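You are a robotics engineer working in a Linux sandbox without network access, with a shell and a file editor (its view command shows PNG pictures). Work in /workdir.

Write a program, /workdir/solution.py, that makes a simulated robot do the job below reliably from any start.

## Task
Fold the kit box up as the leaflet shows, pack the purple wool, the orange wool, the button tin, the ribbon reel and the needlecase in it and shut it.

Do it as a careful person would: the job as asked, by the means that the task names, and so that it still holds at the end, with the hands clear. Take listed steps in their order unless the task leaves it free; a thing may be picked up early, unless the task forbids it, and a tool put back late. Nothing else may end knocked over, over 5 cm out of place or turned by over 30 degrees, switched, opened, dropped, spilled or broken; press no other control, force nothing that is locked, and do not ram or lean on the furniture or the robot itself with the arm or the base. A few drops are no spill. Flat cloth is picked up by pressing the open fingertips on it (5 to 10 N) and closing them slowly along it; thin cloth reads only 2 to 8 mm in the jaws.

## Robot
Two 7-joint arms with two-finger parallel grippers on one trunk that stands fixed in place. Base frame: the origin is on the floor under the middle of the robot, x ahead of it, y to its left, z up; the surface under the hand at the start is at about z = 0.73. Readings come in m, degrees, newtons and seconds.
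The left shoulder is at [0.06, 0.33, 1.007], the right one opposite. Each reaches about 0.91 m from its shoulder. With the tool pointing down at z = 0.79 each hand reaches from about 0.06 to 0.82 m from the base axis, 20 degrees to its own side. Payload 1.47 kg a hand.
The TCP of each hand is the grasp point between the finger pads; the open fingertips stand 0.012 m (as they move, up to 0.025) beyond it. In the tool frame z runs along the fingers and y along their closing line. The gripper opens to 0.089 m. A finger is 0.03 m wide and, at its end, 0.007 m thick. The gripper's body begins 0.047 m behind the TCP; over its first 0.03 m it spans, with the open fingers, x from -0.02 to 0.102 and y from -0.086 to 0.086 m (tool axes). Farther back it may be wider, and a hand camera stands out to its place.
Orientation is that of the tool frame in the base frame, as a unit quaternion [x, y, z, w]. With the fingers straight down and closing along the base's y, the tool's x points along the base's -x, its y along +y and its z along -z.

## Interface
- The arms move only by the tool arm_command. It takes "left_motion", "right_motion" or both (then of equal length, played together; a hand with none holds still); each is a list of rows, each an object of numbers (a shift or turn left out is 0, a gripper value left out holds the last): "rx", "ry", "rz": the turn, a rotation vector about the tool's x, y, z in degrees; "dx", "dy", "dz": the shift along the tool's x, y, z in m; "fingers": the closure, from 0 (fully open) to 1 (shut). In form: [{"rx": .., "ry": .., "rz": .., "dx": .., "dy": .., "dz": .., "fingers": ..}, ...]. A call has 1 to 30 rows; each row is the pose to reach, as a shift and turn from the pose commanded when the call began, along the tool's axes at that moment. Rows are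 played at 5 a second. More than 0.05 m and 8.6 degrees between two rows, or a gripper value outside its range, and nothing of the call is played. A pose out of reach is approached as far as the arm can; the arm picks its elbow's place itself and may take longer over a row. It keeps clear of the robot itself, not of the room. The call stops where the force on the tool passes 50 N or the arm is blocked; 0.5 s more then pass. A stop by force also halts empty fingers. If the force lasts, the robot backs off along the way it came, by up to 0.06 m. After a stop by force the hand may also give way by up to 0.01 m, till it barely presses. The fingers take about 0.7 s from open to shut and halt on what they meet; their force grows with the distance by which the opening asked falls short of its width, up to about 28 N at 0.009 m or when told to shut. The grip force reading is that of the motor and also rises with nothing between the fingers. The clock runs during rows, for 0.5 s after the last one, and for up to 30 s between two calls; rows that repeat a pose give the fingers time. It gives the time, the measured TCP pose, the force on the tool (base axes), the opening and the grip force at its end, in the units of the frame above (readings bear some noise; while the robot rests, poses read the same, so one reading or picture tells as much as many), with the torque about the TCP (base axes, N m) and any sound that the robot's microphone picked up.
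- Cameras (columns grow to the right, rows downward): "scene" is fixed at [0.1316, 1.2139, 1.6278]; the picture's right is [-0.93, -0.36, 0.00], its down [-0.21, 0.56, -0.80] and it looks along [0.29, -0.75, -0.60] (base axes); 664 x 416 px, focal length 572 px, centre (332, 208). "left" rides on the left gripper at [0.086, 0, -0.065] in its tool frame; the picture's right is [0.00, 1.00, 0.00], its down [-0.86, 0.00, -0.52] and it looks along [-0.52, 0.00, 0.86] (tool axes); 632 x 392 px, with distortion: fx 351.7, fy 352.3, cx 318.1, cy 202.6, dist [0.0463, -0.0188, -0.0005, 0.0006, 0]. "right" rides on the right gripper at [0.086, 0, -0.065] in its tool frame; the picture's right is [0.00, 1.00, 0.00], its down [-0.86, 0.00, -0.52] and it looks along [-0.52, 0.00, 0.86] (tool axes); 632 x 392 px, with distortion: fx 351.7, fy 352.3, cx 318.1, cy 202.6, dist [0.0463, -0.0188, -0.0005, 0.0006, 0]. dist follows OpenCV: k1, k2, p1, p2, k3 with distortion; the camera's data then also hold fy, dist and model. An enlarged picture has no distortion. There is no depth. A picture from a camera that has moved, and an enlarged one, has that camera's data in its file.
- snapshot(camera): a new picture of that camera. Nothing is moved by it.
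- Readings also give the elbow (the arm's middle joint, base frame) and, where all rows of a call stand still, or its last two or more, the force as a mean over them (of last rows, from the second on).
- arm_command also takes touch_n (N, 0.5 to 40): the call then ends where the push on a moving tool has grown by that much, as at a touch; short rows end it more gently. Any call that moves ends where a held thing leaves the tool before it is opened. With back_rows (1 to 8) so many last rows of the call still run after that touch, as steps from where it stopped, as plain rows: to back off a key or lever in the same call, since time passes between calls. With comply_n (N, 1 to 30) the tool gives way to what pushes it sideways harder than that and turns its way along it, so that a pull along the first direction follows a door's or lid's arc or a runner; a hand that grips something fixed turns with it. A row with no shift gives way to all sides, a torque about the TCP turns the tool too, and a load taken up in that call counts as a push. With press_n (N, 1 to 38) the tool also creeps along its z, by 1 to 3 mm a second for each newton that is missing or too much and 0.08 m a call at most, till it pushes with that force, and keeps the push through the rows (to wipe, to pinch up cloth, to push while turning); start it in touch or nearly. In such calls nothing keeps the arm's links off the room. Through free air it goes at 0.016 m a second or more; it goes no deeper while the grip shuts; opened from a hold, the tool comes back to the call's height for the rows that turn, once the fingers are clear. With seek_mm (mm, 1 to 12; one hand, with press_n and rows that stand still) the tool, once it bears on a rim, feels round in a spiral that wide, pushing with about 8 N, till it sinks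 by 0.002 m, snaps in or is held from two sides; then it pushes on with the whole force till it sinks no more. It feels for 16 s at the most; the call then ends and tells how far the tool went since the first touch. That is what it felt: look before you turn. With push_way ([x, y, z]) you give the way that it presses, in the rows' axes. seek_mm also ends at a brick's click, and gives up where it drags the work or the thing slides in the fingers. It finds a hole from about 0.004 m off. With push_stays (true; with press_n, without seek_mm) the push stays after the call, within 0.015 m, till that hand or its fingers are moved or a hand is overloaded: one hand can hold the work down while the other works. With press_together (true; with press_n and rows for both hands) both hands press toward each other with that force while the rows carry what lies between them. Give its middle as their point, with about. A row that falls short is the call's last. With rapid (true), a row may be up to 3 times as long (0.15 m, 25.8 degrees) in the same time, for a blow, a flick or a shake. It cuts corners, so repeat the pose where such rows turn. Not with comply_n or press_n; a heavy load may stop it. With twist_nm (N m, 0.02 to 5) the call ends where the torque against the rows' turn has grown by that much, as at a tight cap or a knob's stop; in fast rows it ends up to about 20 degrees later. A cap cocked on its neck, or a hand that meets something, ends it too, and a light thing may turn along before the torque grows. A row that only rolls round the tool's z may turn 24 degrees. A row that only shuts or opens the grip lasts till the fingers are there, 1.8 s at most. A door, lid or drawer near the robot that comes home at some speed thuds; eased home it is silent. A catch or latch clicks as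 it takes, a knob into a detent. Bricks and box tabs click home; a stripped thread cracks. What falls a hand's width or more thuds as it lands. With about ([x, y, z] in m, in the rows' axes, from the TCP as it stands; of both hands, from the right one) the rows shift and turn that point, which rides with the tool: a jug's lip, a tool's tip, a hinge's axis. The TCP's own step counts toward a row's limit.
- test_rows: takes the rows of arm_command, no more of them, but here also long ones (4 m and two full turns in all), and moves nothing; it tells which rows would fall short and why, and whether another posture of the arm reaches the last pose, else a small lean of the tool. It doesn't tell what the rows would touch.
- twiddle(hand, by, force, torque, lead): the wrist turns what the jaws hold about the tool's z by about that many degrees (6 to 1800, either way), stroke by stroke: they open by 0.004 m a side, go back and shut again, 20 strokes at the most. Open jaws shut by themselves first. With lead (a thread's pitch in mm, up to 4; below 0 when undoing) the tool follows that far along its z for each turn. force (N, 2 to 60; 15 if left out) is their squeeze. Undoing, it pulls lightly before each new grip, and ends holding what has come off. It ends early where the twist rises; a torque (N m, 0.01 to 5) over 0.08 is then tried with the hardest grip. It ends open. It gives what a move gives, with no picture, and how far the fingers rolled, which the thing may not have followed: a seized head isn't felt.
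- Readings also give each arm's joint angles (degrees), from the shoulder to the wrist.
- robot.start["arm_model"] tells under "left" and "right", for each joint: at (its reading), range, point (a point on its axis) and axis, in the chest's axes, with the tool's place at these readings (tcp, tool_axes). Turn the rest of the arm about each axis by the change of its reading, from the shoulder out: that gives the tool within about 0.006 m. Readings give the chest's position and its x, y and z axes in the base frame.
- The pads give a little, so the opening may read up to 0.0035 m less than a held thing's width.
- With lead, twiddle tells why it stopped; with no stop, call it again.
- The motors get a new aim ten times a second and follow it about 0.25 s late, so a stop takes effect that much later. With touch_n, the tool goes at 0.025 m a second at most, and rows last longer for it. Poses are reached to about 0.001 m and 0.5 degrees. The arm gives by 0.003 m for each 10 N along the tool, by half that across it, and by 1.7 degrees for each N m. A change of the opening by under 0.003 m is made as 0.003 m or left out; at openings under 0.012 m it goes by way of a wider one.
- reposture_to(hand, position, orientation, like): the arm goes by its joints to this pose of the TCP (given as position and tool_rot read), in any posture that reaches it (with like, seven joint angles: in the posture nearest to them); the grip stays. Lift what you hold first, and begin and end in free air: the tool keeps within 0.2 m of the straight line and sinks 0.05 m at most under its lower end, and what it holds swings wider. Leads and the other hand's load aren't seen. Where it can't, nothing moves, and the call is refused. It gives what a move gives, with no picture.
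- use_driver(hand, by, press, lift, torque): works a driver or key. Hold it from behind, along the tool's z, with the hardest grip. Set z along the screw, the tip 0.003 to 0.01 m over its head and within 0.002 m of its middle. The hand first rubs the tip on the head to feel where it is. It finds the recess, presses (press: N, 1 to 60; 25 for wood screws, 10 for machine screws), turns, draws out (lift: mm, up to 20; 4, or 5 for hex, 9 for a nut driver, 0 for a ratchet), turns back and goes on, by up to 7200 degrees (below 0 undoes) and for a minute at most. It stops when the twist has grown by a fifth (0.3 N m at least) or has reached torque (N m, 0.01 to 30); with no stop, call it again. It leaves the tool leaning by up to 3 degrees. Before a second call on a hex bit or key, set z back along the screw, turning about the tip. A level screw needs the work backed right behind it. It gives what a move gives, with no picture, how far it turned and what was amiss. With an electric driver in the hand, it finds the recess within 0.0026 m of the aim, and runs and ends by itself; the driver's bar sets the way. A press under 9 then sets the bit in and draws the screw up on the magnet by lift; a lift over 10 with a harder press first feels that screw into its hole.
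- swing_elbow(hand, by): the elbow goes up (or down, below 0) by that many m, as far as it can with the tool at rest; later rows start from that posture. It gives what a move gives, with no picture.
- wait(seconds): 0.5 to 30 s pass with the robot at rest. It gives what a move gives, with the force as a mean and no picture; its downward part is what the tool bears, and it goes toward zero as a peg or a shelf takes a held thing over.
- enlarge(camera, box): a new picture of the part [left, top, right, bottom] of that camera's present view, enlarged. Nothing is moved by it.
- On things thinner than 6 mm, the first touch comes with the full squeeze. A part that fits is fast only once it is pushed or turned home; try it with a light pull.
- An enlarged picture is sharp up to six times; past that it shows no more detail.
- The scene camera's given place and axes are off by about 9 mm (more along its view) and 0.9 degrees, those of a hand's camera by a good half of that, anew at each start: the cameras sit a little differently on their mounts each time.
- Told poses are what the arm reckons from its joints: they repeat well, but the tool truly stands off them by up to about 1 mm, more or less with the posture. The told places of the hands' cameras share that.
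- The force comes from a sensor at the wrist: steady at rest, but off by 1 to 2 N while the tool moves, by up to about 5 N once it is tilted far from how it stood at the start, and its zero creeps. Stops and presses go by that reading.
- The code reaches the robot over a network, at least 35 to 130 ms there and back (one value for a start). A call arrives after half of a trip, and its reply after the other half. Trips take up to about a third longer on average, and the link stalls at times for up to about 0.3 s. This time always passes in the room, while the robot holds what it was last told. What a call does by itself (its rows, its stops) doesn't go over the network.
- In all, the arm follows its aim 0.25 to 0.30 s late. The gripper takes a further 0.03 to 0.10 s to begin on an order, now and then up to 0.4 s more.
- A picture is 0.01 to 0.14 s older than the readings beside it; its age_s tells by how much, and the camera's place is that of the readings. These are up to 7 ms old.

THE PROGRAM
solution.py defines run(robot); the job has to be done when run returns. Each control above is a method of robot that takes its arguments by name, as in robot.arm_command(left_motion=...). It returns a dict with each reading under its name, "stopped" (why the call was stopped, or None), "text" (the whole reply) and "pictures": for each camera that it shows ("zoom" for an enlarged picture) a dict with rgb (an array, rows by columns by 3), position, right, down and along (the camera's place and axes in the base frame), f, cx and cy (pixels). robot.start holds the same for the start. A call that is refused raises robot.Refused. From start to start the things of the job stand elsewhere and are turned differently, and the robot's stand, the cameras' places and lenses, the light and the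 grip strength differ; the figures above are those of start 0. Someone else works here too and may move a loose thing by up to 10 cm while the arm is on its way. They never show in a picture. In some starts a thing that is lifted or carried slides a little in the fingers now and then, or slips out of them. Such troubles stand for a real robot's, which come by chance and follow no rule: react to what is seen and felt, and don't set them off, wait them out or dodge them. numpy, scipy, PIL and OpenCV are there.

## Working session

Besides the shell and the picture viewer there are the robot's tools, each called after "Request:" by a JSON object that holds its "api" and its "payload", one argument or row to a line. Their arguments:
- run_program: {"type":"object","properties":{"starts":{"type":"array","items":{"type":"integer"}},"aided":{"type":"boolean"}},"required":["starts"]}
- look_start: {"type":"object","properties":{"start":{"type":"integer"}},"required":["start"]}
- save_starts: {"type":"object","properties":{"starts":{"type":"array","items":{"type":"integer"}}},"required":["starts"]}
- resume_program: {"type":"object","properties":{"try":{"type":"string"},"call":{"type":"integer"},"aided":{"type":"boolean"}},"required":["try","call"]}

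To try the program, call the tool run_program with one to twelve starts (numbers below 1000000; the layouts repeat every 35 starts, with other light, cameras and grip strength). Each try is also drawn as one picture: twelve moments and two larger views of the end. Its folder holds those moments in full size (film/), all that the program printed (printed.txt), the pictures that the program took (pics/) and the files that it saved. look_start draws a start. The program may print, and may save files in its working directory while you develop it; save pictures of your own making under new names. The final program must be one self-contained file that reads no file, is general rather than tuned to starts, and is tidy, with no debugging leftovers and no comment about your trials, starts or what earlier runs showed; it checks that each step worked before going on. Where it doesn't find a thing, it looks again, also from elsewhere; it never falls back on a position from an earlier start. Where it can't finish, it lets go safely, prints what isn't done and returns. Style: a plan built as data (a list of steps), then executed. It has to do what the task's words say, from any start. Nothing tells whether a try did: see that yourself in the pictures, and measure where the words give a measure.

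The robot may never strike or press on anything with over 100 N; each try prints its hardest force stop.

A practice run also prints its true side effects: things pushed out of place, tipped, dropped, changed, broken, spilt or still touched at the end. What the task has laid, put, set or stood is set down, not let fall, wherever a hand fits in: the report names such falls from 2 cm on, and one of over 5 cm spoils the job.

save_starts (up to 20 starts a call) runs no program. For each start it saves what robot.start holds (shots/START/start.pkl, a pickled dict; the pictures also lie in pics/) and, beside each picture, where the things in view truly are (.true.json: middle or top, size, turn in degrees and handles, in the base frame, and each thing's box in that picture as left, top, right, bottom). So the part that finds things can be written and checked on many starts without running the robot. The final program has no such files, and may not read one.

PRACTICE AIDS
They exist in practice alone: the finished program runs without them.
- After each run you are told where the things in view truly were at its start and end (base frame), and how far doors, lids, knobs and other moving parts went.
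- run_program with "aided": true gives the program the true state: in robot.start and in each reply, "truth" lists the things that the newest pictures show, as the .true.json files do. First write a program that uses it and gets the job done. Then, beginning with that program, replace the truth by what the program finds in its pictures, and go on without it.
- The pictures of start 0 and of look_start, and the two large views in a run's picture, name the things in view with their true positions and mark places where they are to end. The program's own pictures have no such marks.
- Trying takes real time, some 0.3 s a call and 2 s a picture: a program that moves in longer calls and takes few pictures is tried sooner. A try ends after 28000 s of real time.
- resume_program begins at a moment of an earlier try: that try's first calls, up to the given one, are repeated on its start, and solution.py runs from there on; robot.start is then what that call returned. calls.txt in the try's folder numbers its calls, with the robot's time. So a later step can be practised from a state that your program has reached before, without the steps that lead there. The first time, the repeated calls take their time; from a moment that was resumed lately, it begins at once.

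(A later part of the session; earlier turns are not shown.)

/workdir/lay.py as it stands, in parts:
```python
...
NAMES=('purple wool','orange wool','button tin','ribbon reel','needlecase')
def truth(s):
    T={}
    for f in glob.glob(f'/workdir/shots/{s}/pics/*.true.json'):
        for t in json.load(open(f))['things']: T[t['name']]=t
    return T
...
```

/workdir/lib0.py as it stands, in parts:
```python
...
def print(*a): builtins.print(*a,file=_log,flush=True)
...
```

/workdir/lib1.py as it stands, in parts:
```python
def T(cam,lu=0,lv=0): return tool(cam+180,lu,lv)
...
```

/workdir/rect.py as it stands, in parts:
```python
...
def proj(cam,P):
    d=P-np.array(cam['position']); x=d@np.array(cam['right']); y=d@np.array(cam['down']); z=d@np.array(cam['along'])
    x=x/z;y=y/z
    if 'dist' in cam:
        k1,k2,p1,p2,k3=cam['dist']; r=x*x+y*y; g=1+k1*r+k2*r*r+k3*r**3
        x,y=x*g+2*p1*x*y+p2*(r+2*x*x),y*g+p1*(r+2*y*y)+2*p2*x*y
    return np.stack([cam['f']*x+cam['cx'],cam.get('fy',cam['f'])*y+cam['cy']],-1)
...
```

Request:
{"api": "run_program", "payload": {
  "starts": [0,3,5,6,9,15,30,29],
  "aided": true
}}

```text
start 0: the program ran to its end; ended at 71 s after 45 calls; force stops 0; side effects: none; picture: runs/047_start0/film.png
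truly, at the start (base frame, m): kit box middle [0.49, 0.285, 0.731], turned -51.0 degrees; purple wool middle [0.818, -0.112, 0.739], turned 170.0 degrees; kit box inside top [0.492, 0.286, 0.733], turned -51.0 degrees; orange wool middle [0.544, 0.045, 0.739], turned -166.0 degrees; button tin middle [0.778, 0.006, 0.739], turned -100.0 degrees; ribbon reel middle [0.631, 0.019, 0.738], turned 132.0 degrees; needlecase middle [0.426, 0.045, 0.738], turned -86.0 degrees; kit box front wall middle [0.411, 0.221, 0.731], turned to -0.0 degrees (shut 90.0, open 0.0); kit box wall top middle [0.39, 0.204, 0.731], turned to -0.0 degrees (shut 90.0, open 0.0); kit box left front ear middle [0.335, 0.315, 0.731], turned to -0.0 degrees (shut 90.0, open 0.0); kit box inner wall middle [0.368, 0.187, 0.731], turned to -0.0 degrees (shut 90.0, open 0.0); kit box left side middle [0.414, 0.379, 0.731], turned to 0.0 degrees (shut 90.0, open 0.0); kit box right front ear middle [0.486, 0.126, 0.731], turned to -0.0 degrees (shut 90.0, open 0.0); kit box right side middle [0.566, 0.19, 0.731], turned to 0.0 degrees (shut 90.0, open 0.0); kit box back wall middle [0.569, 0.348, 0.731], turned to -0.0 degrees (shut 90.0, open 0.0); kit box left back ear middle [0.493, 0.442, 0.731], turned to 0.0 degrees (shut 90.0, open 0.0)
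truly, at the end (base frame, m): kit box middle [0.468, 0.188, 0.732], turned -3.0 degrees; purple wool middle [0.818, -0.112, 0.739], turned 170.0 degrees; kit box inside top [0.468, 0.19, 0.733], turned -3.0 degrees; orange wool middle [0.581, 0.013, 0.739], turned -137.0 degrees; button tin middle [0.778, 0.006, 0.739], turned -100.0 degrees; ribbon reel middle [0.643, 0.014, 0.738], turned 135.0 degrees; needlecase middle [0.427, -0.035, 0.738], turned -102.0 degrees; kit box front wall middle [0.463, 0.087, 0.732], turned to 0.1 degrees (shut 90.0, open 0.0); kit box wall top middle [0.461, 0.059, 0.732], turned to 0.0 degrees (shut 90.0, open 0.0); kit box inner wall middle [0.46, 0.032, 0.732], turned to 0.0 degrees (shut 90.0, open 0.0); kit box lid flap middle [0.484, 0.477, 0.731], turned to 0.0 degrees (shut 90.0, open 0.0); kit box right side middle [0.589, 0.182, 0.732], turned to -0.0 degrees (shut 90.0, open 0.0); kit box right front ear middle [0.584, 0.079, 0.731], turned to 0.0 degrees (shut 90.0, open 0.0); kit box left side middle [0.347, 0.195, 0.732], turned to 0.0 degrees (shut 90.0, open 0.0); kit box left front ear middle [0.342, 0.092, 0.732], turned to 0.6 degrees (shut 90.0, open 0.0); kit box back wall middle [0.474, 0.289, 0.732], turned to -0.0 degrees (shut 90.0, open 0.0)
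truly, parts that move: kit box front wall turns from 90 (shut) to 0 (open) degrees: -0 at the start, -0 to 0.7 on the way, 0.1 at the end; kit box wall top turns from 90 (shut) to 0 (open) degrees: -0 at the start, -0 to -0 on the way, 0 at the end; kit box left front ear turns from 90 (shut) to 0 (open) degrees: -0 at the start, -0 to 0.6 on the way, 0.6 at the end; kit box inner wall turns from 90 (shut) to 0 (open) degrees: -0 at the start, -0 to -0 on the way, 0 at the end; kit box left side turns from 90 (shut) to 0 (open) degrees: 0 at the start, -0.1 to 0 on the way, 0 at the end; kit box right front ear turns from 90 (shut) to 0 (open) degrees: -0 at the start, -0 to 0.7 on the way, 0 at the end; kit box right side turns from 90 (shut) to 0 (open) degrees: 0 at the start, -0.2 to 0 on the way, -0 at the end; kit box back wall turns from 90 (shut) to 0 (open) degrees: -0 at the start, -0 to 0.1 on the way, -0 at the end

start 3: the program ran to its end; ended at 71 s after 45 calls; force stops 0; side effects: none; picture: runs/047_start3/film.png
truly, at the start (base frame, m): kit box middle [0.485, 0.256, 0.731], turned 55.0 degrees; purple wool middle [0.551, -0.111, 0.739], turned -124.0 degrees; kit box inside top [0.484, 0.257, 0.733], turned 55.0 degrees; orange wool middle [0.579, 0.026, 0.739], turned -35.0 degrees; button tin middle [0.413, 0.03, 0.739], turned 120.0 degrees; ribbon reel middle [0.762, -0.016, 0.738], turned -66.0 degrees; needlecase middle [0.491, 0.008, 0.738], turned -92.0 degrees; kit box left front ear middle [0.5, 0.098, 0.731], turned to -0.0 degrees (shut 90.0, open 0.0); kit box back wall middle [0.402, 0.314, 0.731], turned to -0.0 degrees (shut 90.0, open 0.0); kit box left back ear middle [0.333, 0.215, 0.731],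 turned to 0.0 degrees (shut 90.0, open 0.0); kit box left side middle [0.416, 0.157, 0.731], turned to 0.0 degrees (shut 90.0, open 0.0); kit box lid middle [0.324, 0.369, 0.731], turned to 0.0 degrees (shut 90.0, open 0.0); kit box left lid wing middle [0.258, 0.28, 0.731], turned to 0.0 degrees (shut 90.0, open 0.0); kit box inner wall middle [0.613, 0.166, 0.731], turned to -0.0 degrees (shut 90.0, open 0.0); kit box right back ear middle [0.472, 0.413, 0.731], turned to 0.0 degrees (shut 90.0, open 0.0); kit box wall top middle [0.591, 0.182, 0.731], turned to -0.0 degrees (shut 90.0, open 0.0)
truly, at the end (base frame, m): kit box middle [0.487, 0.181, 0.732], turned 8.0 degrees; purple wool middle [0.551, -0.111, 0.739], turned -124.0 degrees; kit box inside top [0.487, 0.183, 0.733], turned 8.0 degrees; orange wool middle [0.592, -0.014, 0.739], turned -13.0 degrees; button tin middle [0.363, 0.011, 0.739], turned 161.0 degrees; ribbon reel middle [0.762, -0.016, 0.738], turned -66.0 degrees; needlecase middle [0.453, -0.042, 0.738], turned -36.0 degrees; kit box front wall middle [0.501, 0.081, 0.732], turned to 0.1 degrees (shut 90.0, open 0.0); kit box wall top middle [0.505, 0.053, 0.732], turned to 0.0 degrees (shut 90.0, open 0.0); kit box inner wall middle [0.508, 0.026, 0.732], turned to -0.0 degrees (shut 90.0, open 0.0); kit box left side middle [0.367, 0.165, 0.732], turned to -0.1 degrees (shut 90.0, open 0.0); kit box left front ear middle [0.381, 0.063, 0.732], turned to 0.0 degrees (shut 90.0, open 0.0); kit box lid flap middle [0.448, 0.467, 0.732], turned to 0.0 degrees (shut 90.0, open 0.0); kit box right side middle [0.607, 0.198, 0.732], turned to 0.0 degrees (shut 90.0, open 0.0); kit box right front ear middle [0.621, 0.096, 0.732], turned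 to 0.2 degrees (shut 90.0, open 0.0); kit box back wall middle [0.473, 0.281, 0.732], turned to 0.0 degrees (shut 90.0, open 0.0)
truly, parts that move: kit box left front ear turns from 90 (shut) to 0 (open) degrees: -0 at the start, -0 to 0.1 on the way, 0 at the end; kit box back wall turns from 90 (shut) to 0 (open) degrees: -0 at the start, -0 to -0 on the way, 0 at the end; kit box left back ear turns from 90 (shut) to 0 (open) degrees: 0 at the start, 0 to 0.3 on the way, 0.3 at the end; kit box left side turns from 90 (shut) to 0 (open) degrees: 0 at the start, -0.1 to 0 on the way, -0.1 at the end; kit box lid turns from 90 (shut) to 0 (open) degrees: 0 at the start, 0 to 0 on the way, -0 at the end; kit box left lid wing turns from 90 (shut) to 0 (open) degrees: 0 at the start, 0 to 0 on the way, 0 at the end; kit box inner wall turns from 90 (shut) to 0 (open) degrees: -0 at the start, -0 to -0 on the way, -0 at the end; kit box right back ear turns from 90 (shut) to 0 (open) degrees: 0 at the start, 0 to 0.9 on the way, 0 at the end

start 5: the program ran to its end; ended at 76 s after 45 calls; force stops 0; side effects: none; picture: runs/047_start5/film.png
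truly, at the start (base frame, m): kit box middle [0.647, 0.176, 0.731], turned 84.0 degrees; purple wool middle [0.592, -0.057, 0.739], turned -30.0 degrees; kit box inside top [0.646, 0.176, 0.733], turned 84.0 degrees; orange wool middle [0.469, -0.071, 0.739], turned 73.0 degrees; button tin middle [0.693, -0.101, 0.739], turned 118.0 degrees; ribbon reel middle [0.814, -0.19, 0.738], turned 137.0 degrees; needlecase middle [0.701, -0.182, 0.738], turned -144.0 degrees; kit box right lid wing middle [0.459, 0.306, 0.731], turned to 0.0 degrees (shut 90.0, open 0.0); kit box lid middle [0.451, 0.196, 0.731], turned to 0.0 degrees (shut 90.0, open 0.0); kit box right back ear middle [0.559, 0.306, 0.731], turned to 0.0 degrees (shut 90.0, open 0.0); kit box back wall middle [0.547, 0.186, 0.731], turned to -0.0 degrees (shut 90.0, open 0.0); kit box lid flap middle [0.36, 0.205, 0.731], turned to 0.0 degrees (shut 90.0, open 0.0); kit box left lid wing middle [0.437, 0.086, 0.731], turned to 0.0 degrees (shut 90.0, open 0.0); kit box right side middle [0.66, 0.297, 0.731], turned to 0.0 degrees (shut 90.0, open 0.0); kit box left back ear middle [0.535, 0.066, 0.731], turned to 0.0 degrees (shut 90.0, open 0.0); kit box left side middle [0.635, 0.055, 0.731], turned to 0.0 degrees (shut 90.0, open 0.0)
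truly, at the end (base frame, m): kit box middle [0.626, 0.144, 0.732], turned 62.0 degrees; purple wool middle [0.592, -0.057, 0.739], turned -30.0 degrees; kit box inside top [0.625, 0.145, 0.733], turned 62.0 degrees; orange wool middle [0.469, -0.071, 0.739], turned 73.0 degrees; button tin middle [0.693, -0.101, 0.739], turned 118.0 degrees; ribbon reel middle [0.814, -0.19, 0.738], turned 137.0 degrees; needlecase middle [0.701, -0.182, 0.738], turned -144.0 degrees; kit box left side middle [0.57, 0.037, 0.732], turned to 0.0 degrees (shut 90.0, open 0.0); kit box left back ear middle [0.481, 0.084, 0.732], turned to 0.2 degrees (shut 90.0, open 0.0); kit box back wall middle [0.537, 0.191, 0.732], turned to 0.0 degrees (shut 90.0, open 0.0); kit box right lid wing middle [0.501, 0.335, 0.732], turned to 0.0 degrees (shut 90.0, open 0.0); kit box left lid wing middle [0.397, 0.14, 0.732], turned to 0.0 degrees (shut 90.0, open 0.0); kit box left front ear middle [0.66, -0.011, 0.732], turned to 0.2 degrees (shut 90.0, open 0.0); kit box lid middle [0.452, 0.236, 0.732], turned to -0.0 degrees (shut 90.0, open 0.0); kit box front wall middle [0.716, 0.096, 0.732], turned to 0.0 degrees (shut 90.0, open 0.0); kit box wall top middle [0.74, 0.083, 0.732], turned to -0.0 degrees (shut 90.0, open 0.0)
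truly, parts that move: kit box right lid wing turns from 90 (shut) to 0 (open) degrees: 0 at the start, 0 to 0 on the way, 0 at the end; kit box lid turns from 90 (shut) to 0 (open) degrees: 0 at the start, 0 to 0 on the way, -0 at the end; kit box right back ear turns from 90 (shut) to 0 (open) degrees: 0 at the start, 0 to 0 on the way, -0 at the end; kit box back wall turns from 90 (shut) to 0 (open) degrees: -0 at the start, -0 to -0 on the way, 0 at the end; kit box lid flap turns from 90 (shut) to 0 (open) degrees: 0 at the start, 0 to 0 on the way, 0 at the end; kit box left lid wing turns from 90 (shut) to 0 (open) degrees: 0 at the start, 0 to 0 on the way, 0 at the end; kit box right side turns from 90 (shut) to 0 (open) degrees: 0 at the start, 0 to 0 on the way, -0 at the end; kit box left back ear turns from 90 (shut) to 0 (open) degrees: 0 at the start, 0 to 0.2 on the way, 0.2 at the end

start 6: the program ran to its end; ended at 84 s after 45 calls; force stops 0; side effects: none; picture: runs/047_start6/film.png
truly, at the start (base frame, m): kit box middle [0.567, 0.165, 0.731], turned 125.0 degrees; purple wool middle [0.823, -0.2, 0.739], turned -36.0 degrees; kit box inside top [0.566, 0.164, 0.733], turned 125.0 degrees; orange wool middle [0.566, -0.246, 0.739], turned 44.0 degrees; button tin middle [0.562, -0.085, 0.739], turned -52.0 degrees; ribbon reel middle [0.705, -0.165, 0.738], turned 30.0 degrees; needlecase middle [0.717, -0.055, 0.738], turned -47.0 degrees; kit box right back ear middle [0.415, 0.205, 0.731], turned to 0.0 degrees (shut 90.0, open 0.0); kit box back wall middle [0.485, 0.106, 0.731], turned to -0.0 degrees (shut 90.0, open 0.0); kit box right lid wing middle [0.34, 0.139, 0.731], turned to 0.0 degrees (shut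 90.0, open 0.0); kit box lid middle [0.406, 0.051, 0.731], turned to 0.0 degrees (shut 90.0, open 0.0); kit box right side middle [0.497, 0.264, 0.731], turned to 0.0 degrees (shut 90.0, open 0.0); kit box lid flap middle [0.332, -0.002, 0.731], turned to 0.0 degrees (shut 90.0, open 0.0); kit box left back ear middle [0.555, 0.008, 0.731], turned to 0.0 degrees (shut 90.0, open 0.0); kit box left lid wing middle [0.468, -0.041, 0.731], turned to 0.0 degrees (shut 90.0, open 0.0); kit box right front ear middle [0.581, 0.323, 0.731], turned to -0.0 degrees (shut 90.0, open 0.0)
truly, at the end (base frame, m): kit box middle [0.609, 0.17, 0.732], turned 66.0 degrees; purple wool middle [0.823, -0.2, 0.739], turned -36.0 degrees; kit box inside top [0.607, 0.171, 0.733], turned 66.0 degrees; orange wool middle [0.566, -0.246, 0.739], turned 44.0 degrees; button tin middle [0.562, -0.085, 0.739], turned -52.0 degrees; ribbon reel middle [0.705, -0.165, 0.738], turned 30.0 degrees; needlecase middle [0.717, -0.055, 0.738], turned -47.0 degrees; kit box left side middle [0.561, 0.059, 0.732], turned to 0.0 degrees (shut 90.0, open 0.0); kit box left front ear middle [0.655, 0.018, 0.732], turned to 0.1 degrees (shut 90.0, open 0.0); kit box front wall middle [0.702, 0.13, 0.732], turned to -0.0 degrees (shut 90.0, open 0.0); kit box left back ear middle [0.468, 0.099, 0.732], turned to 0.3 degrees (shut 90.0, open 0.0); kit box back wall middle [0.516, 0.211, 0.732], turned to 0.0 degrees (shut 90.0, open 0.0); kit box wall top middle [0.727, 0.119, 0.732], turned to 0.0 degrees (shut 90.0, open 0.0); kit box inner wall middle [0.752, 0.108, 0.732], turned to 0.1 degrees (shut 90.0, open 0.0); kit box right side middle [0.657, 0.281, 0.732], turned to -0.0 degrees (shut 90.0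, open 0.0); kit box right lid wing middle [0.469, 0.352, 0.732], turned to 0.1 degrees (shut 90.0, open 0.0)
truly, parts that move: kit box right back ear turns from 90 (shut) to 0 (open) degrees: 0 at the start, 0 to 0.8 on the way, 0.2 at the end; kit box back wall turns from 90 (shut) to 0 (open) degrees: -0 at the start, -0 to 0.1 on the way, 0 at the end; kit box right lid wing turns from 90 (shut) to 0 (open) degrees: 0 at the start, 0 to 0.1 on the way, 0.1 at the end; kit box lid turns from 90 (shut) to 0 (open) degrees: 0 at the start, 0 to 0 on the way, -0 at the end; kit box right side turns from 90 (shut) to 0 (open) degrees: 0 at the start, 0 to 0.1 on the way, -0 at the end; kit box lid flap turns from 90 (shut) to 0 (open) degrees: 0 at the start, 0 to 0 on the way, 0 at the end; kit box left back ear turns from 90 (shut) to 0 (open) degrees: 0 at the start, 0 to 0.3 on the way, 0.3 at the end; kit box left lid wing turns from 90 (shut) to 0 (open) degrees: 0 at the start, 0 to 0 on the way, 0 at the end

start 9: the program ran to its end; ended at 72 s after 45 calls; force stops 0; side effects: none; picture: runs/047_start9/film.png
truly, at the start (base frame, m): kit box middle [0.513, 0.261, 0.731], turned 50.0 degrees; purple wool middle [0.438, 0.002, 0.739], turned -33.0 degrees; kit box inside top [0.512, 0.262, 0.733], turned 50.0 degrees; orange wool middle [0.813, -0.089, 0.739], turned 34.0 degrees; button tin middle [0.432, -0.08, 0.739], turned 150.0 degrees; ribbon reel middle [0.651, -0.065, 0.738], turned -56.0 degrees; needlecase middle [0.543, -0.135, 0.738], turned 138.0 degrees; kit box left side middle [0.435, 0.168, 0.731], turned to 0.0 degrees (shut 90.0, open 0.0); kit box back wall middle [0.436, 0.326, 0.731], turned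 to -0.0 degrees (shut 90.0, open 0.0); kit box front wall middle [0.59, 0.195, 0.731], turned to -0.0 degrees (shut 90.0, open 0.0); kit box left back ear middle [0.358, 0.234, 0.731], turned to 0.0 degrees (shut 90.0, open 0.0); kit box left front ear middle [0.513, 0.102, 0.731], turned to -0.0 degrees (shut 90.0, open 0.0); kit box wall top middle [0.611, 0.177, 0.731], turned to -0.0 degrees (shut 90.0, open 0.0); kit box right side middle [0.591, 0.353, 0.731], turned to 0.0 degrees (shut 90.0, open 0.0); kit box inner wall middle [0.632, 0.16, 0.731], turned to -0.0 degrees (shut 90.0, open 0.0); kit box right back ear middle [0.514, 0.418, 0.731], turned to 0.0 degrees (shut 90.0, open 0.0)
truly, at the end (base frame, m): kit box middle [0.498, 0.17, 0.732], turned 13.0 degrees; purple wool middle [0.415, -0.019, 0.739], turned -40.0 degrees; kit box inside top [0.498, 0.172, 0.733], turned 13.0 degrees; button tin middle [0.432, -0.08, 0.739], turned 150.0 degrees; ribbon reel middle [0.651, -0.065, 0.738], turned -56.0 degrees; needlecase middle [0.543, -0.135, 0.738], turned 138.0 degrees; kit box front wall middle [0.52, 0.071, 0.732], turned to 0.0 degrees (shut 90.0, open 0.0); kit box wall top middle [0.527, 0.044, 0.732], turned to 0.0 degrees (shut 90.0, open 0.0); kit box inner wall middle [0.532, 0.017, 0.732], turned to 0.0 degrees (shut 90.0, open 0.0); kit box left side middle [0.38, 0.144, 0.732], turned to -0.1 degrees (shut 90.0, open 0.0); kit box left front ear middle [0.403, 0.044, 0.732], turned to 0.2 degrees (shut 90.0, open 0.0); kit box lid flap middle [0.436, 0.452, 0.732], turned to 0.0 degrees (shut 90.0, open 0.0); kit box right side middle [0.617, 0.196, 0.731], turned to 0.0 degrees (shut 90.0, open 0.0); kit box right front ear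 middle [0.639, 0.096, 0.732], turned to 0.2 degrees (shut 90.0, open 0.0); kit box back wall middle [0.476, 0.269, 0.732], turned to 0.0 degrees (shut 90.0, open 0.0); kit box left back ear middle [0.359, 0.242, 0.732], turned to 0.2 degrees (shut 90.0, open 0.0)
truly, parts that move: kit box left side turns from 90 (shut) to 0 (open) degrees: 0 at the start, -0.1 to 0 on the way, -0.1 at the end; kit box back wall turns from 90 (shut) to 0 (open) degrees: -0 at the start, -0 to -0 on the way, 0 at the end; kit box front wall turns from 90 (shut) to 0 (open) degrees: -0 at the start, -0 to 0.1 on the way, 0 at the end; kit box left back ear turns from 90 (shut) to 0 (open) degrees: 0 at the start, 0 to 0.2 on the way, 0.2 at the end; kit box left front ear turns from 90 (shut) to 0 (open) degrees: -0 at the start, -0 to 0.4 on the way, 0.2 at the end; kit box wall top turns from 90 (shut) to 0 (open) degrees: -0 at the start, -0 to -0 on the way, 0 at the end; kit box right side turns from 90 (shut) to 0 (open) degrees: 0 at the start, 0 to 0 on the way, 0 at the end; kit box inner wall turns from 90 (shut) to 0 (open) degrees: -0 at the start, -0 to -0 on the way, 0 at the end

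start 15: the program ran to its end; ended at 67 s after 45 calls; force stops 0; side effects: none; picture: runs/047_start15/film.png
truly, at the start (base frame, m): kit box middle [0.485, 0.183, 0.731], turned -42.0 degrees; purple wool middle [0.599, -0.045, 0.739], turned 83.0 degrees; kit box inside top [0.486, 0.184, 0.733], turned -42.0 degrees; orange wool middle [0.69, -0.113, 0.739], turned -137.0 degrees; button tin middle [0.539, -0.178, 0.739], turned 55.0 degrees; ribbon reel middle [0.796, -0.06, 0.738], turned -48.0 degrees; needlecase middle [0.433, -0.138, 0.738], turned 44.0 degrees; kit box back wall middle [0.553, 0.257, 0.731], turned to -0.0 degrees (shut 90.0, open 0.0); kit box left side middle [0.395, 0.265, 0.731], turned to 0.0 degrees (shut 90.0, open 0.0); kit box front wall middle [0.416, 0.108, 0.731], turned to -0.0 degrees (shut 90.0, open 0.0); kit box right side middle [0.574, 0.101, 0.731], turned to 0.0 degrees (shut 90.0, open 0.0); kit box left back ear middle [0.464, 0.339, 0.731], turned to 0.0 degrees (shut 90.0, open 0.0); kit box right back ear middle [0.642, 0.175, 0.731], turned to 0.0 degrees (shut 90.0, open 0.0); kit box wall top middle [0.397, 0.088, 0.731], turned to -0.0 degrees (shut 90.0, open 0.0); kit box left front ear middle [0.326, 0.189, 0.731], turned to -0.0 degrees (shut 90.0, open 0.0); kit box right front ear middle [0.505, 0.026, 0.731], turned to -0.0 degrees (shut 90.0, open 0.0)
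truly, at the end (base frame, m): kit box middle [0.471, 0.188, 0.732], turned -1.0 degrees; purple wool middle [0.599, -0.045, 0.739], turned 83.0 degrees; kit box inside top [0.471, 0.19, 0.733], turned -1.0 degrees; orange wool middle [0.69, -0.113, 0.739], turned -137.0 degrees; button tin middle [0.539, -0.178, 0.739], turned 55.0 degrees; ribbon reel middle [0.796, -0.06, 0.738], turned -48.0 degrees; needlecase middle [0.433, -0.138, 0.738], turned 44.0 degrees; kit box front wall middle [0.468, 0.087, 0.732], turned to 0.0 degrees (shut 90.0, open 0.0); kit box wall top middle [0.467, 0.059, 0.732], turned to -0.0 degrees (shut 90.0, open 0.0); kit box inner wall middle [0.467, 0.031, 0.732], turned to -0.0 degrees (shut 90.0, open 0.0); kit box lid flap middle [0.478, 0.477, 0.732], turned to 0.0 degrees (shut 90.0, open 0.0); kit box right side middle [0.592, 0.185, 0.732], turned to -0.0 degrees (shut 90.0, open 0.0); kit box left side middle [0.349, 0.191, 0.731], turned to 0.0 degrees (shut 90.0, open 0.0); kit box right front ear middle [0.589, 0.082, 0.732], turned to 0.0 degrees (shut 90.0, open 0.0); kit box left front ear middle [0.347, 0.089, 0.732], turned to 0.1 degrees (shut 90.0, open 0.0); kit box back wall middle [0.473, 0.289, 0.732], turned to 0.0 degrees (shut 90.0, open 0.0)
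truly, parts that move: kit box back wall turns from 90 (shut) to 0 (open) degrees: -0 at the start, -0 to 0.1 on the way, 0 at the end; kit box left side turns from 90 (shut) to 0 (open) degrees: 0 at the start, -0.2 to 0 on the way, 0 at the end; kit box front wall turns from 90 (shut) to 0 (open) degrees: -0 at the start, -0 to -0 on the way, 0 at the end; kit box right side turns from 90 (shut) to 0 (open) degrees: 0 at the start, -0.1 to 0 on the way, -0 at the end; kit box left back ear turns from 90 (shut) to 0 (open) degrees: 0 at the start, -0.1 to 0.2 on the way, 0 at the end; kit box right back ear turns from 90 (shut) to 0 (open) degrees: 0 at the start, 0 to 0.2 on the way, 0.2 at the end; kit box wall top turns from 90 (shut) to 0 (open) degrees: -0 at the start, -0 to -0 on the way, -0 at the end; kit box left front ear turns from 90 (shut) to 0 (open) degrees: -0 at the start, -0 to 0.1 on the way, 0.1 at the end

start 30: the program ran to its end; ended at 73 s after 45 calls; force stops 0; side effects: none; picture: runs/047_start30/film.png
truly, at the start (base frame, m): kit box middle [0.628, 0.341, 0.731], turned 18.0 degrees; purple wool middle [0.495, 0.123, 0.739], turned 26.0 degrees; kit box inside top [0.628, 0.342, 0.733], turned 18.0 degrees; orange wool middle [0.67, 0.028, 0.739], turned 109.0 degrees; button tin middle [0.538, -0.004, 0.739], turned 9.0 degrees; ribbon reel middle [0.785, 0.03, 0.738], turned -176.0 degrees; needlecase middle [0.702, -0.064, 0.738], turned 65.0 degrees; kit box left side middle [0.513, 0.304, 0.731], turned to 0.0 degrees (shut 90.0, open 0.0); kit box left back ear middle [0.482, 0.4, 0.731], turned to 0.0 degrees (shut 90.0, open 0.0); kit box left front ear middle [0.544, 0.206, 0.731], turned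 to -0.0 degrees (shut 90.0, open 0.0); kit box back wall middle [0.597, 0.437, 0.731], turned to -0.0 degrees (shut 90.0, open 0.0); kit box left lid wing middle [0.462, 0.498, 0.731], turned to 0.0 degrees (shut 90.0, open 0.0); kit box front wall middle [0.659, 0.244, 0.731], turned to -0.0 degrees (shut 90.0, open 0.0); kit box wall top middle [0.668, 0.218, 0.731], turned to -0.0 degrees (shut 90.0, open 0.0); kit box lid middle [0.568, 0.529, 0.731], turned to 0.0 degrees (shut 90.0, open 0.0); kit box inner wall middle [0.676, 0.192, 0.731], turned to -0.0 degrees (shut 90.0, open 0.0)
truly, at the end (base frame, m): kit box middle [0.474, 0.192, 0.732], turned 0.0 degrees; purple wool middle [0.358, 0.039, 0.739], turned 4.0 degrees; kit box inside top [0.474, 0.194, 0.733], turned 0.0 degrees; orange wool middle [0.67, 0.028, 0.739], turned 109.0 degrees; button tin middle [0.535, -0.012, 0.739], turned 16.0 degrees; ribbon reel middle [0.785, 0.03, 0.738], turned -176.0 degrees; needlecase middle [0.702, -0.064, 0.738], turned 65.0 degrees; kit box front wall middle [0.475, 0.091, 0.732], turned to 0.1 degrees (shut 90.0, open 0.0); kit box wall top middle [0.475, 0.063, 0.732], turned to 0.0 degrees (shut 90.0, open 0.0); kit box inner wall middle [0.475, 0.036, 0.732], turned to 0.0 degrees (shut 90.0, open 0.0); kit box lid flap middle [0.473, 0.481, 0.732], turned to 0.0 degrees (shut 90.0, open 0.0); kit box left side middle [0.353, 0.192, 0.731], turned to -0.0 degrees (shut 90.0, open 0.0); kit box right side middle [0.595, 0.193, 0.732], turned to 0.0 degrees (shut 90.0, open 0.0); kit box right front ear middle [0.596, 0.09, 0.732], turned to 0.3 degrees (shut 90.0, open 0.0); kit box left front ear middle [0.354, 0.089, 0.732], turned to 0.0 degrees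 (shut 90.0, open 0.0); kit box back wall middle [0.474, 0.294, 0.732], turned to -0.0 degrees (shut 90.0, open 0.0)
truly, parts that move: kit box left side turns from 90 (shut) to 0 (open) degrees: 0 at the start, 0 to 0 on the way, -0 at the end; kit box left back ear turns from 90 (shut) to 0 (open) degrees: 0 at the start, 0 to 0.2 on the way, 0.2 at the end; kit box left front ear turns from 90 (shut) to 0 (open) degrees: -0 at the start, -0 to 0.3 on the way, 0 at the end; kit box back wall turns from 90 (shut) to 0 (open) degrees: -0 at the start, -0 to 0.1 on the way, -0 at the end; kit box left lid wing turns from 90 (shut) to 0 (open) degrees: 0 at the start, 0 to 0 on the way, 0 at the end; kit box front wall turns from 90 (shut) to 0 (open) degrees: -0 at the start, -0 to 0.1 on the way, 0.1 at the end; kit box wall top turns from 90 (shut) to 0 (open) degrees: -0 at the start, -0 to -0 on the way, 0 at the end; kit box lid turns from 90 (shut) to 0 (open) degrees: 0 at the start, -0.1 to 0 on the way, 0 at the end

start 29: the program ran to its end; ended at 70 s after 45 calls; force stops 0; side effects: none; picture: runs/047_start29/film.png
truly, at the start (base frame, m): kit box middle [0.629, 0.279, 0.731], turned 50.0 degrees; purple wool middle [0.614, 0.053, 0.739], turned 176.0 degrees; kit box inside top [0.627, 0.28, 0.733], turned 50.0 degrees; orange wool middle [0.531, -0.011, 0.739], turned -171.0 degrees; button tin middle [0.663, -0.111, 0.739], turned -169.0 degrees; ribbon reel middle [0.774, -0.018, 0.738], turned 151.0 degrees; needlecase middle [0.677, -0.029, 0.738], turned 15.0 degrees; kit box left lid wing middle [0.404, 0.324, 0.731], turned to 0.0 degrees (shut 90.0, open 0.0); kit box left back ear middle [0.474, 0.252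, 0.731], turned to 0.0 degrees (shut 90.0, open 0.0); kit box lid middle [0.478, 0.407, 0.731], turned to 0.0 degrees (shut 90.0, open 0.0); kit box back wall middle [0.552, 0.345, 0.731], turned to -0.0 degrees (shut 90.0, open 0.0); kit box left side middle [0.55, 0.187, 0.731], turned to 0.0 degrees (shut 90.0, open 0.0); kit box lid flap middle [0.408, 0.466, 0.731], turned to 0.0 degrees (shut 90.0, open 0.0); kit box right lid wing middle [0.548, 0.493, 0.731], turned to 0.0 degrees (shut 90.0, open 0.0); kit box left front ear middle [0.629, 0.121, 0.731], turned to -0.0 degrees (shut 90.0, open 0.0); kit box right back ear middle [0.63, 0.437, 0.731], turned to 0.0 degrees (shut 90.0, open 0.0)
truly, at the end (base frame, m): kit box middle [0.543, 0.151, 0.732], turned 31.0 degrees; purple wool middle [0.555, -0.075, 0.739], turned -117.0 degrees; kit box inside top [0.542, 0.152, 0.733], turned 31.0 degrees; orange wool middle [0.496, -0.059, 0.739], turned -118.0 degrees; button tin middle [0.663, -0.111, 0.739], turned -169.0 degrees; ribbon reel middle [0.774, -0.018, 0.738], turned 151.0 degrees; needlecase middle [0.678, -0.031, 0.738], turned 18.0 degrees; kit box front wall middle [0.595, 0.064, 0.732], turned to 0.1 degrees (shut 90.0, open 0.0); kit box left side middle [0.439, 0.088, 0.732], turned to -0.0 degrees (shut 90.0, open 0.0); kit box wall top middle [0.609, 0.04, 0.732], turned to 0.0 degrees (shut 90.0, open 0.0); kit box left front ear middle [0.492, 0.001, 0.732], turned to 0.4 degrees (shut 90.0, open 0.0); kit box inner wall middle [0.623, 0.017, 0.732], turned to 0.0 degrees (shut 90.0, open 0.0); kit box back wall middle [0.49, 0.238, 0.732], turned to -0.0 degrees (shut 90.0, open 0.0); kit box right side middle [0.646, 0.213, 0.732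], turned to -0.0 degrees (shut 90.0, open 0.0); kit box left back ear middle [0.387, 0.175, 0.732], turned to 0.3 degrees (shut 90.0, open 0.0); kit box right front ear middle [0.699, 0.125, 0.732], turned to 0.1 degrees (shut 90.0, open 0.0)
truly, parts that move: kit box left lid wing turns from 90 (shut) to 0 (open) degrees: 0 at the start, 0 to 0.1 on the way, 0.1 at the end; kit box left back ear turns from 90 (shut) to 0 (open) degrees: 0 at the start, 0 to 0.3 on the way, 0.3 at the end; kit box lid turns from 90 (shut) to 0 (open) degrees: 0 at the start, 0 to 0 on the way, 0 at the end; kit box back wall turns from 90 (shut) to 0 (open) degrees: -0 at the start, -0 to -0 on the way, -0 at the end; kit box left side turns from 90 (shut) to 0 (open) degrees: 0 at the start, 0 to 0.1 on the way, -0 at the end; kit box lid flap turns from 90 (shut) to 0 (open) degrees: 0 at the start, 0 to 0 on the way, 0 at the end; kit box right lid wing turns from 90 (shut) to 0 (open) degrees: 0 at the start, 0 to 0.1 on the way, 0.1 at the end; kit box left front ear turns from 90 (shut) to 0 (open) degrees: -0 at the start, -0 to 0.6 on the way, 0.4 at the end
```

```bash
cd /workdir; for d in $(ls -d runs/* | tail -8); do echo $d $(stat -c %y $d/log.txt | cut -c12-19); grep -v "cal\|item\|^==\|sr:\|sl:" $d/log.txt | cut -c1-150 | sed 's/[A-Z]*=-\?[0-9]* //g'; done
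```

```text
runs/047_start0 13:05:26
[25] press: L -1.8,-4.2,11.3 R 0.5,-3.4,7.4 [0.491, 0.285, 0.731] -51.0 tilt 0
[28] dragged: L 4.0,8.5,23.5 R -2.7,-1.5,5.3 [0.455, 0.199, 0.732] -25.0 tilt 0
[30] up: L -0.6,0.3,0.1 R -0.4,0.0,-0.3 [0.452, 0.197, 0.732] -24.0 tilt 0
[36] press: L -9.4,-2.8,23.5 R -1.3,-2.4,7.7 [0.452, 0.197, 0.731] -24.0 tilt 0
[38] dragged: L -6.1,6.0,28.6 R -2.8,-2.3,7.3  [0.466, 0.188, 0.731] -8.0 tilt 0
[40] up: L - R -0.4,0.4,0.2  [0.466, 0.188, 0.732] -7.0 tilt 0
[46] press: L -3.2,-2.8,22.1 R -2.2,-1.9,7.0  [0.466, 0.188, 0.731] -7.0 tilt 0
[47] dragged: L 3.8,7.0,19.3 R -2.4,-2.2,7.1  [0.469, 0.189, 0.731] -3.0 tilt 0
[49] up: L -0.5,-0.4,-0.1 R -0.2,0.4,-0.2  [0.468, 0.188, 0.732] -3.0 tilt 0
runs/047_start15 13:05:45
[23] press: L -2.9,-3.2,11.8 R 0.1,-2.3,5.7 [0.485, 0.183, 0.731] -43.0 tilt 0
[26] dragged: L 4.1,11.3,32.7 R -1.6,-2.0,5.8  [0.478, 0.192, 0.732] -10.0 tilt 0
[27] up: L 0.0,0.3,-0.8 R -  [0.477, 0.189, 0.732] -9.0 tilt 0
[34] press: L -2.1,-3.2,16.3 R -0.6,-1.8,3.9  [0.477, 0.189, 0.731] -9.0 tilt 0
[35] dragged: L 4.4,4.9,16.4 R -1.7,-2.1,5.7  [0.473, 0.189, 0.731] -4.0 tilt 0
[36] up: L 0.3,0.4,-0.5 R 0.4,0.2,-0.6  [0.472, 0.189, 0.732] -4.0 tilt 0
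[43] press: L -5.3,-2.7,29.4 R -1.0,-0.4,4.1  [0.472, 0.189, 0.731] -4.0 tilt 0
[44] dragged: L 2.1,4.6,25.7 R -0.6,-2.5,4.7  [0.471, 0.188, 0.731] -2.0 tilt 0
[45] up: L - R -  [0.471, 0.188, 0.732] -1.0 tilt 0
runs/047_start29 13:05:35
[22] press: L -1.7,2.1,7.4 R -3.4,0.6,7.1 [0.629, 0.28, 0.731] 50.0 tilt 0
[25] dragged: L -1.3,3.0,8.6 R 2.5,-3.4,7.9 [0.598, 0.175, 0.731] 44.0 tilt 0
[27] up: L - R -  [0.598, 0.175, 0.732] 44.0 tilt 0
[33] press: L -2.3,2.4,8.3 R -2.5,0.3,7.7 [0.598, 0.175, 0.731] 44.0 tilt 0
[37] dragged: L -2.1,2.7,8.8 R 2.1,-3.4,7.3 [0.561, 0.152, 0.732] 37.0 tilt 0
[38] up: L - R -  
[45] press: L -2.2,1.4,8.9 R -4.9,0.5,10.6 [0.561, 0.152, 0.731] 37.0 tilt 0
[47] dragged: L -2.1,4.1,10.5 R 3.0,-2.8,7.0 [0.543, 0.152, 0.732] 31.0 tilt 0
[48] up: L - R -  [0.543, 0.151, 0.732] 31.0 tilt 0
runs/047_start3 13:05:55
[24] press: L -2.5,2.2,9.5 R -3.6,-1.4,6.7 
[27] dragged: L -2.1,3.3,8.6 R 3.0,-3.5,6.8 [0.514, 0.186, 0.732] 28.0 tilt 0
[29] up: L -0.4,0.0,0.3 R 0.7,-2.0,1.0  [0.514, 0.185, 0.731] 28.0 tilt 0
[35] press: L -1.6,0.3,6.8 R -3.4,-2.6,9.5 [0.514, 0.186, 0.731] 28.0 tilt 0
[37] dragged: L -1.6,2.5,8.0 R 2.4,-3.2,5.1 [0.503, 0.176, 0.732] 17.0 tilt 0
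[39] up: L - R 0.9,-2.0,0.9  [0.503, 0.175, 0.732] 17.0 tilt 0
[45] press: L -3.3,0.9,8.1 R -3.0,-3.2,10.6 [0.503, 0.176, 0.731] 16.0 tilt 0
[47] dragged: L -1.6,2.6,7.3 R 4.0,-3.5,8.2 [0.488, 0.181, 0.731] 8.0 tilt 0
[48] up: L - R 0.8,-1.3,0.9  [0.487, 0.181, 0.732] 8.0 tilt 0
runs/047_start30 13:05:58
[26] press: L -4.1,0.2,9.4 R -1.6,-1.0,6.4 [0.629, 0.341, 0.731] 18.0 tilt 0
[29] dragged: L -2.0,4.0,10.3 R 4.3,-2.7,9.6 [0.503, 0.215, 0.731] 6.0 tilt 0
[31] up: L - R -0.1,0.6,0.3  [0.501, 0.213, 0.732] 6.0 tilt 0
[38] press: L -4.0,0.5,10.0 R -2.4,-3.2,10.9 [0.502, 0.213, 0.731] 6.0 tilt 0
[39] dragged: L 0.8,3.8,9.6 R 4.0,-1.3,9.9  [0.483, 0.197, 0.731] 2.0 tilt 0
[41] up: L - R 0.0,0.9,0.1  [0.481, 0.196, 0.732] 2.0 tilt 0
[48] press: L -4.2,0.1,11.2 R -1.8,-2.5,11.5  [0.482, 0.197, 0.731] 2.0 tilt 0
[49] dragged: L 1.9,3.0,8.6 R 3.8,1.2,8.2  [0.477, 0.194, 0.731] 0.0 tilt 0
[50] up: L -0.2,-0.5,0.0 R -  [0.474, 0.192, 0.732] 0.0 tilt 0
runs/047_start5 13:06:02
[24] press: L 0.3,3.3,9.4 R -1.0,1.1,3.4 [0.648, 0.176, 0.731] 84.0 tilt 0
[29] dragged: L -1.5,4.6,9.3 R 1.1,-1.7,3.7 [0.655, 0.163, 0.731] 77.0 tilt 0
[31] up: L - R -  [0.654, 0.162, 0.731] 77.0 tilt 0
[38] press: L -0.4,3.6,9.4 R -0.7,0.8,2.8 [0.655, 0.162, 0.731] 77.0 tilt 0
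[42] dragged: L -2.3,2.9,9.0 R -0.2,-1.2,3.5 [0.648, 0.149, 0.731] 70.0 tilt 0
[45] up: L - R -0.4,0.4,-0.2  [0.648, 0.149, 0.732] 70.0 tilt 0
[51] press: L -0.5,3.2,9.0 R -2.4,1.5,5.8 [0.648, 0.149, 0.731] 70.0 tilt 0
[56] dragged: L -1.0,3.5,9.0 R 1.7,-2.3,6.6 [0.626, 0.144, 0.731] 62.0 tilt 0
[57] up: L - R -  [0.626, 0.144, 0.732] 62.0 tilt 0
SHORT right 0.0484 ['right hand out of reach, approached as far as the arm can: row 6 (row 6: joint 1 at its end (1 is at the shoulder); short by 0.00
 ~~~~^^^^^^^^^^^^^^^^^^^^^^^^^^^^^^^^^^^^^^^^^^^^^^^^^^^^^^
  File "solution.py", line 73, in go
    return s.rows(out,**kw)
           ~~~~~~^^^^^^^^^^
  File "solution.py", line 54, in rows
    if e>0.04 or "out of reach" in r["text"] or "short" in r["text"]: print('SHORT',h,round(e,4),[l for l in r['text'].split('\n') if 'short' in l or 
                                                                                                                                                      
RuntimeError: short

runs/047_start6 13:05:54
[26] press: L 5.2,2.2,17.0 R 0.1,1.2,2.9 [0.568, 0.165, 0.731] 125.0 tilt 0
[32] dragged: L -3.5,4.5,9.0 R 0.2,-0.7,1.7 [0.625, 0.201, 0.731] 88.0 tilt 0
[33] up: L 0.0,0.2,-0.6 R -0.6,-0.4,0.1  [0.625, 0.2, 0.731] 88.0 tilt 0
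[40] press: L 0.3,5.4,10.6 R -0.6,1.3,3.9 
[46] dragged: L -4.8,4.3,10.4 R -1.4,-1.2,2.8 [0.619, 0.199, 0.731] 82.0 tilt 0
[47] up: L -0.3,0.5,-0.5 R -  [0.619, 0.198, 0.731] 82.0 tilt 0
[55] press: L 0.3,4.6,9.8 R -2.2,2.5,6.1 
[59] dragged: L -2.8,3.6,9.4 R 0.0,-1.8,4.1 [0.609, 0.171, 0.731] 67.0 tilt 0
[61] up: L - R -0.7,0.2,-0.1  [0.609, 0.17, 0.732] 66.0 tilt 0
runs/047_start9 13:05:28
[26] press: L -3.3,2.3,11.5 R -4.7,0.1,10.2 
[29] dragged: L -0.7,3.5,8.2 R 3.4,-2.9,7.8 [0.531, 0.166, 0.732] 28.0 tilt 0
[30] up: L - R -  [0.53, 0.165, 0.732] 28.0 tilt 0
[37] press: L -3.5,2.0,10.0 R -3.0,-0.6,8.7 [0.531, 0.165, 0.731] 28.0 tilt 0
[39] dragged: L -0.8,3.0,8.2 R 2.0,-2.2,6.4 [0.518, 0.16, 0.732] 22.0 tilt 0
[40] up: L - R 0.1,0.4,0.2  [0.517, 0.16, 0.732] 22.0 tilt 0
[47] press: L -3.9,1.0,9.6 R -3.2,-1.0,9.8 [0.518, 0.16, 0.731] 21.0 tilt 0
[48] dragged: L -2.1,2.9,9.7 R 2.3,-2.2,6.4 [0.499, 0.17, 0.732] 13.0 tilt 0
[50] up: L -0.4,-0.1,0.4 R -  [0.498, 0.17, 0.732] 13.0 tilt 0
```

```bash
cd /workdir && ls runs/047_start3/pics/*.png | tr '\n' ' ' | sed 's#runs/047_start3/pics/##g'; python3 - <<'EOF'
import cv2,glob,numpy as np
rows=[]
for s in (3,30,15):
    f=sorted(glob.glob(f'runs/047_start{s}/pics/*.png')); f=[x for x in f if not x.split('/')[-1].startswith('000')]
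    rows.append(np.hstack([cv2.imread(f[i]) for i in (0,1,-4)]))
cv2.imwrite('pics/m.png',np.vstack(rows))
EOF
```

```text
000_left.png 000_right.png 000_scene.png 005_left.png 006_right.png 008_right.png 010_right.png 013_right.png 015_right.png 017_right.png 020_left.png 027_left.png 035_left.png 044_left.png 046_left.png 049_left.png 053_right.png 055_right.png 
```

View /workdir/pics/m.png

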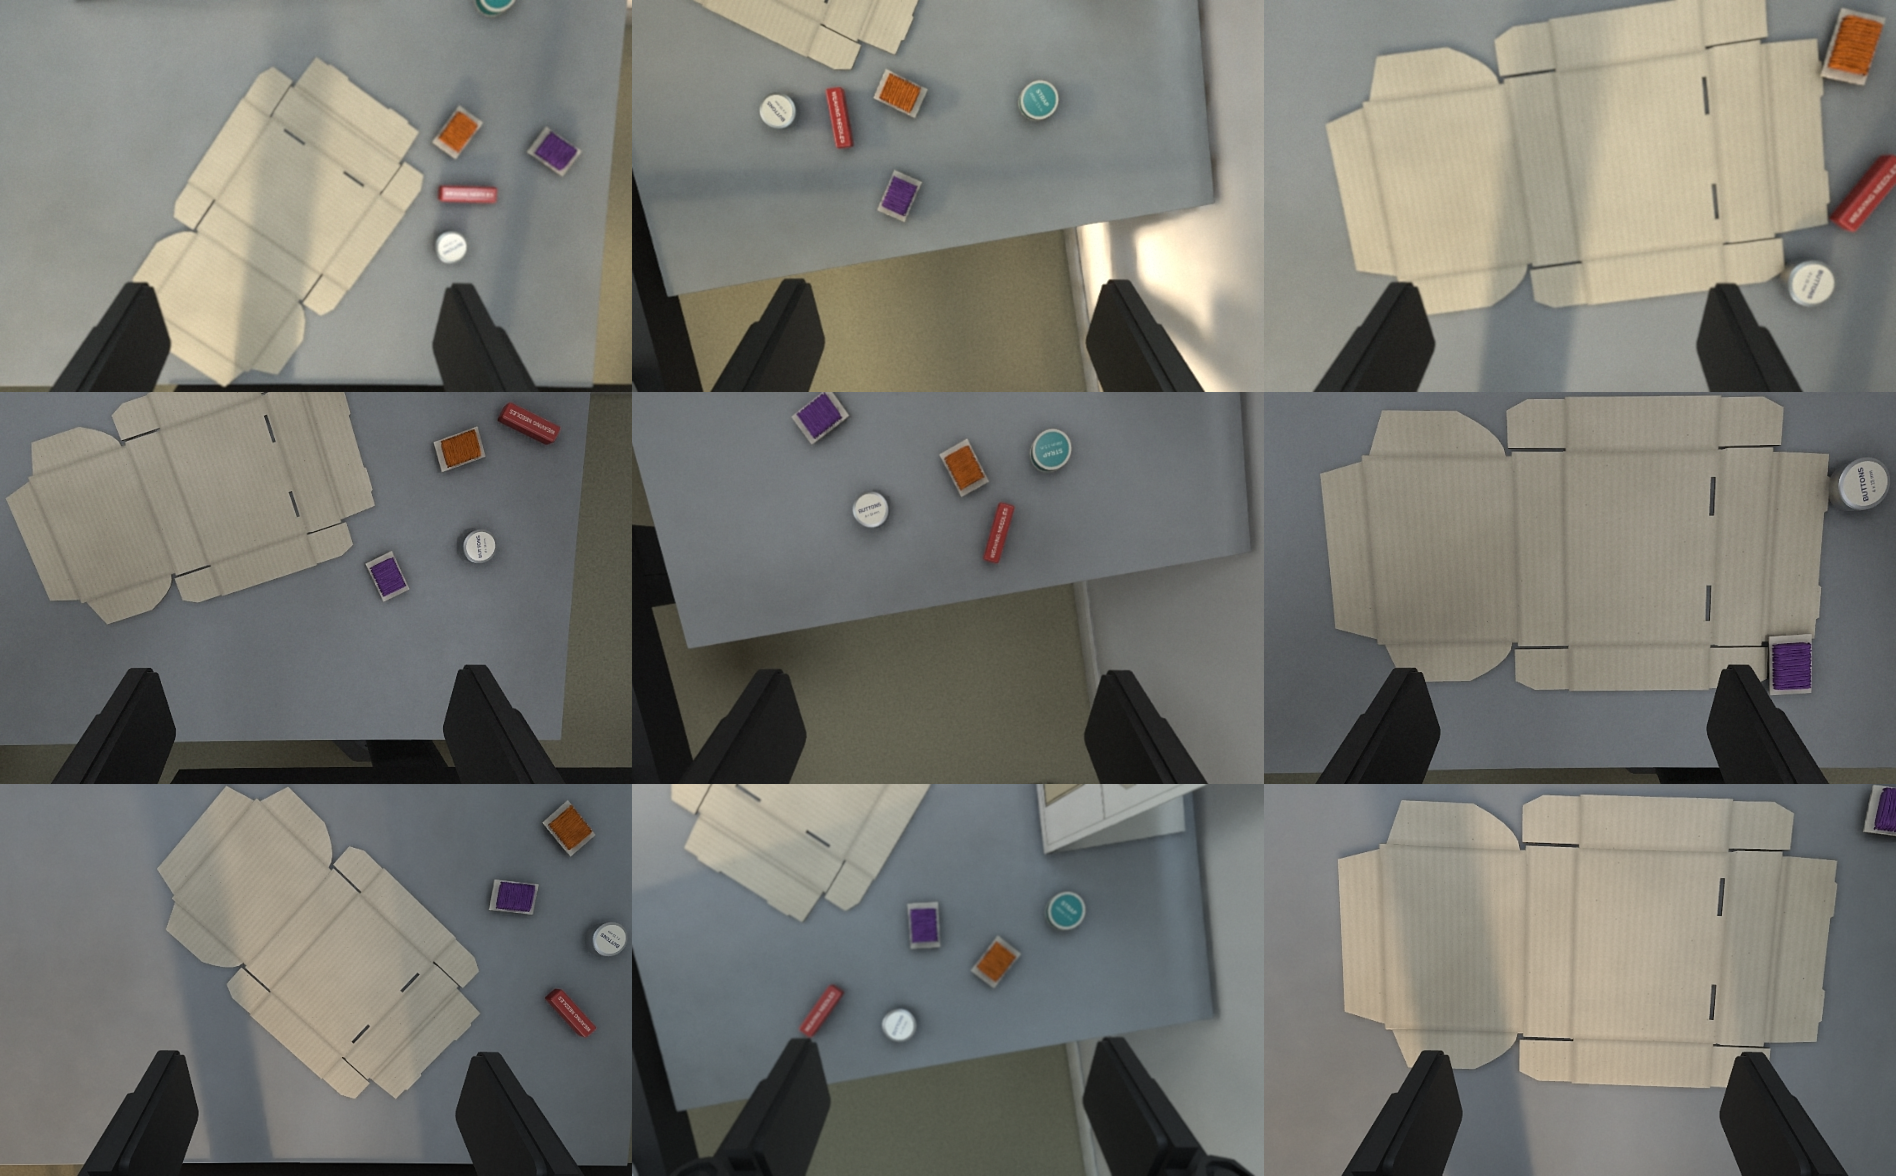

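```bash
cd /workdir && python3 - <<'EOF'
import cv2,glob,json,numpy as np
from rect import proj
from lay import truth,NAMES
rows=[]
for s in (0,3,9,15,30,29):
    f=sorted(glob.glob(f'runs/047_start{s}/pics/*_right.png'))[2:7]; T=truth(s); row=[]
    for n,x in zip(NAMES,f):
        cam=json.load(open(x[:-3]+'json')); q=proj(cam,np.array(T[n]['centre'])); im=cv2.imread(x)
        row.append(cv2.getRectSubPix(im,(230,190),(float(q[0]),float(q[1]))))
    rows.append(np.hstack(row))
cv2.imwrite('pics/m.png',np.vstack(rows)); print(cam)
EOF
```

```text
{'position': [0.7117, -0.0129, 0.9302], 'right': [0.4385, -0.8987, -0.0048], 'down': [-0.8623, -0.4223, 0.2794], 'along': [-0.253, -0.1184, -0.9602], 'f': 351.7, 'cx': 318.1, 'cy': 202.6, 'fy': 352.3, 'dist': [0.0463, -0.0188, -0.0005, 0.0006, 0], 'model': 'radial', 'age_s': 0.103}
```

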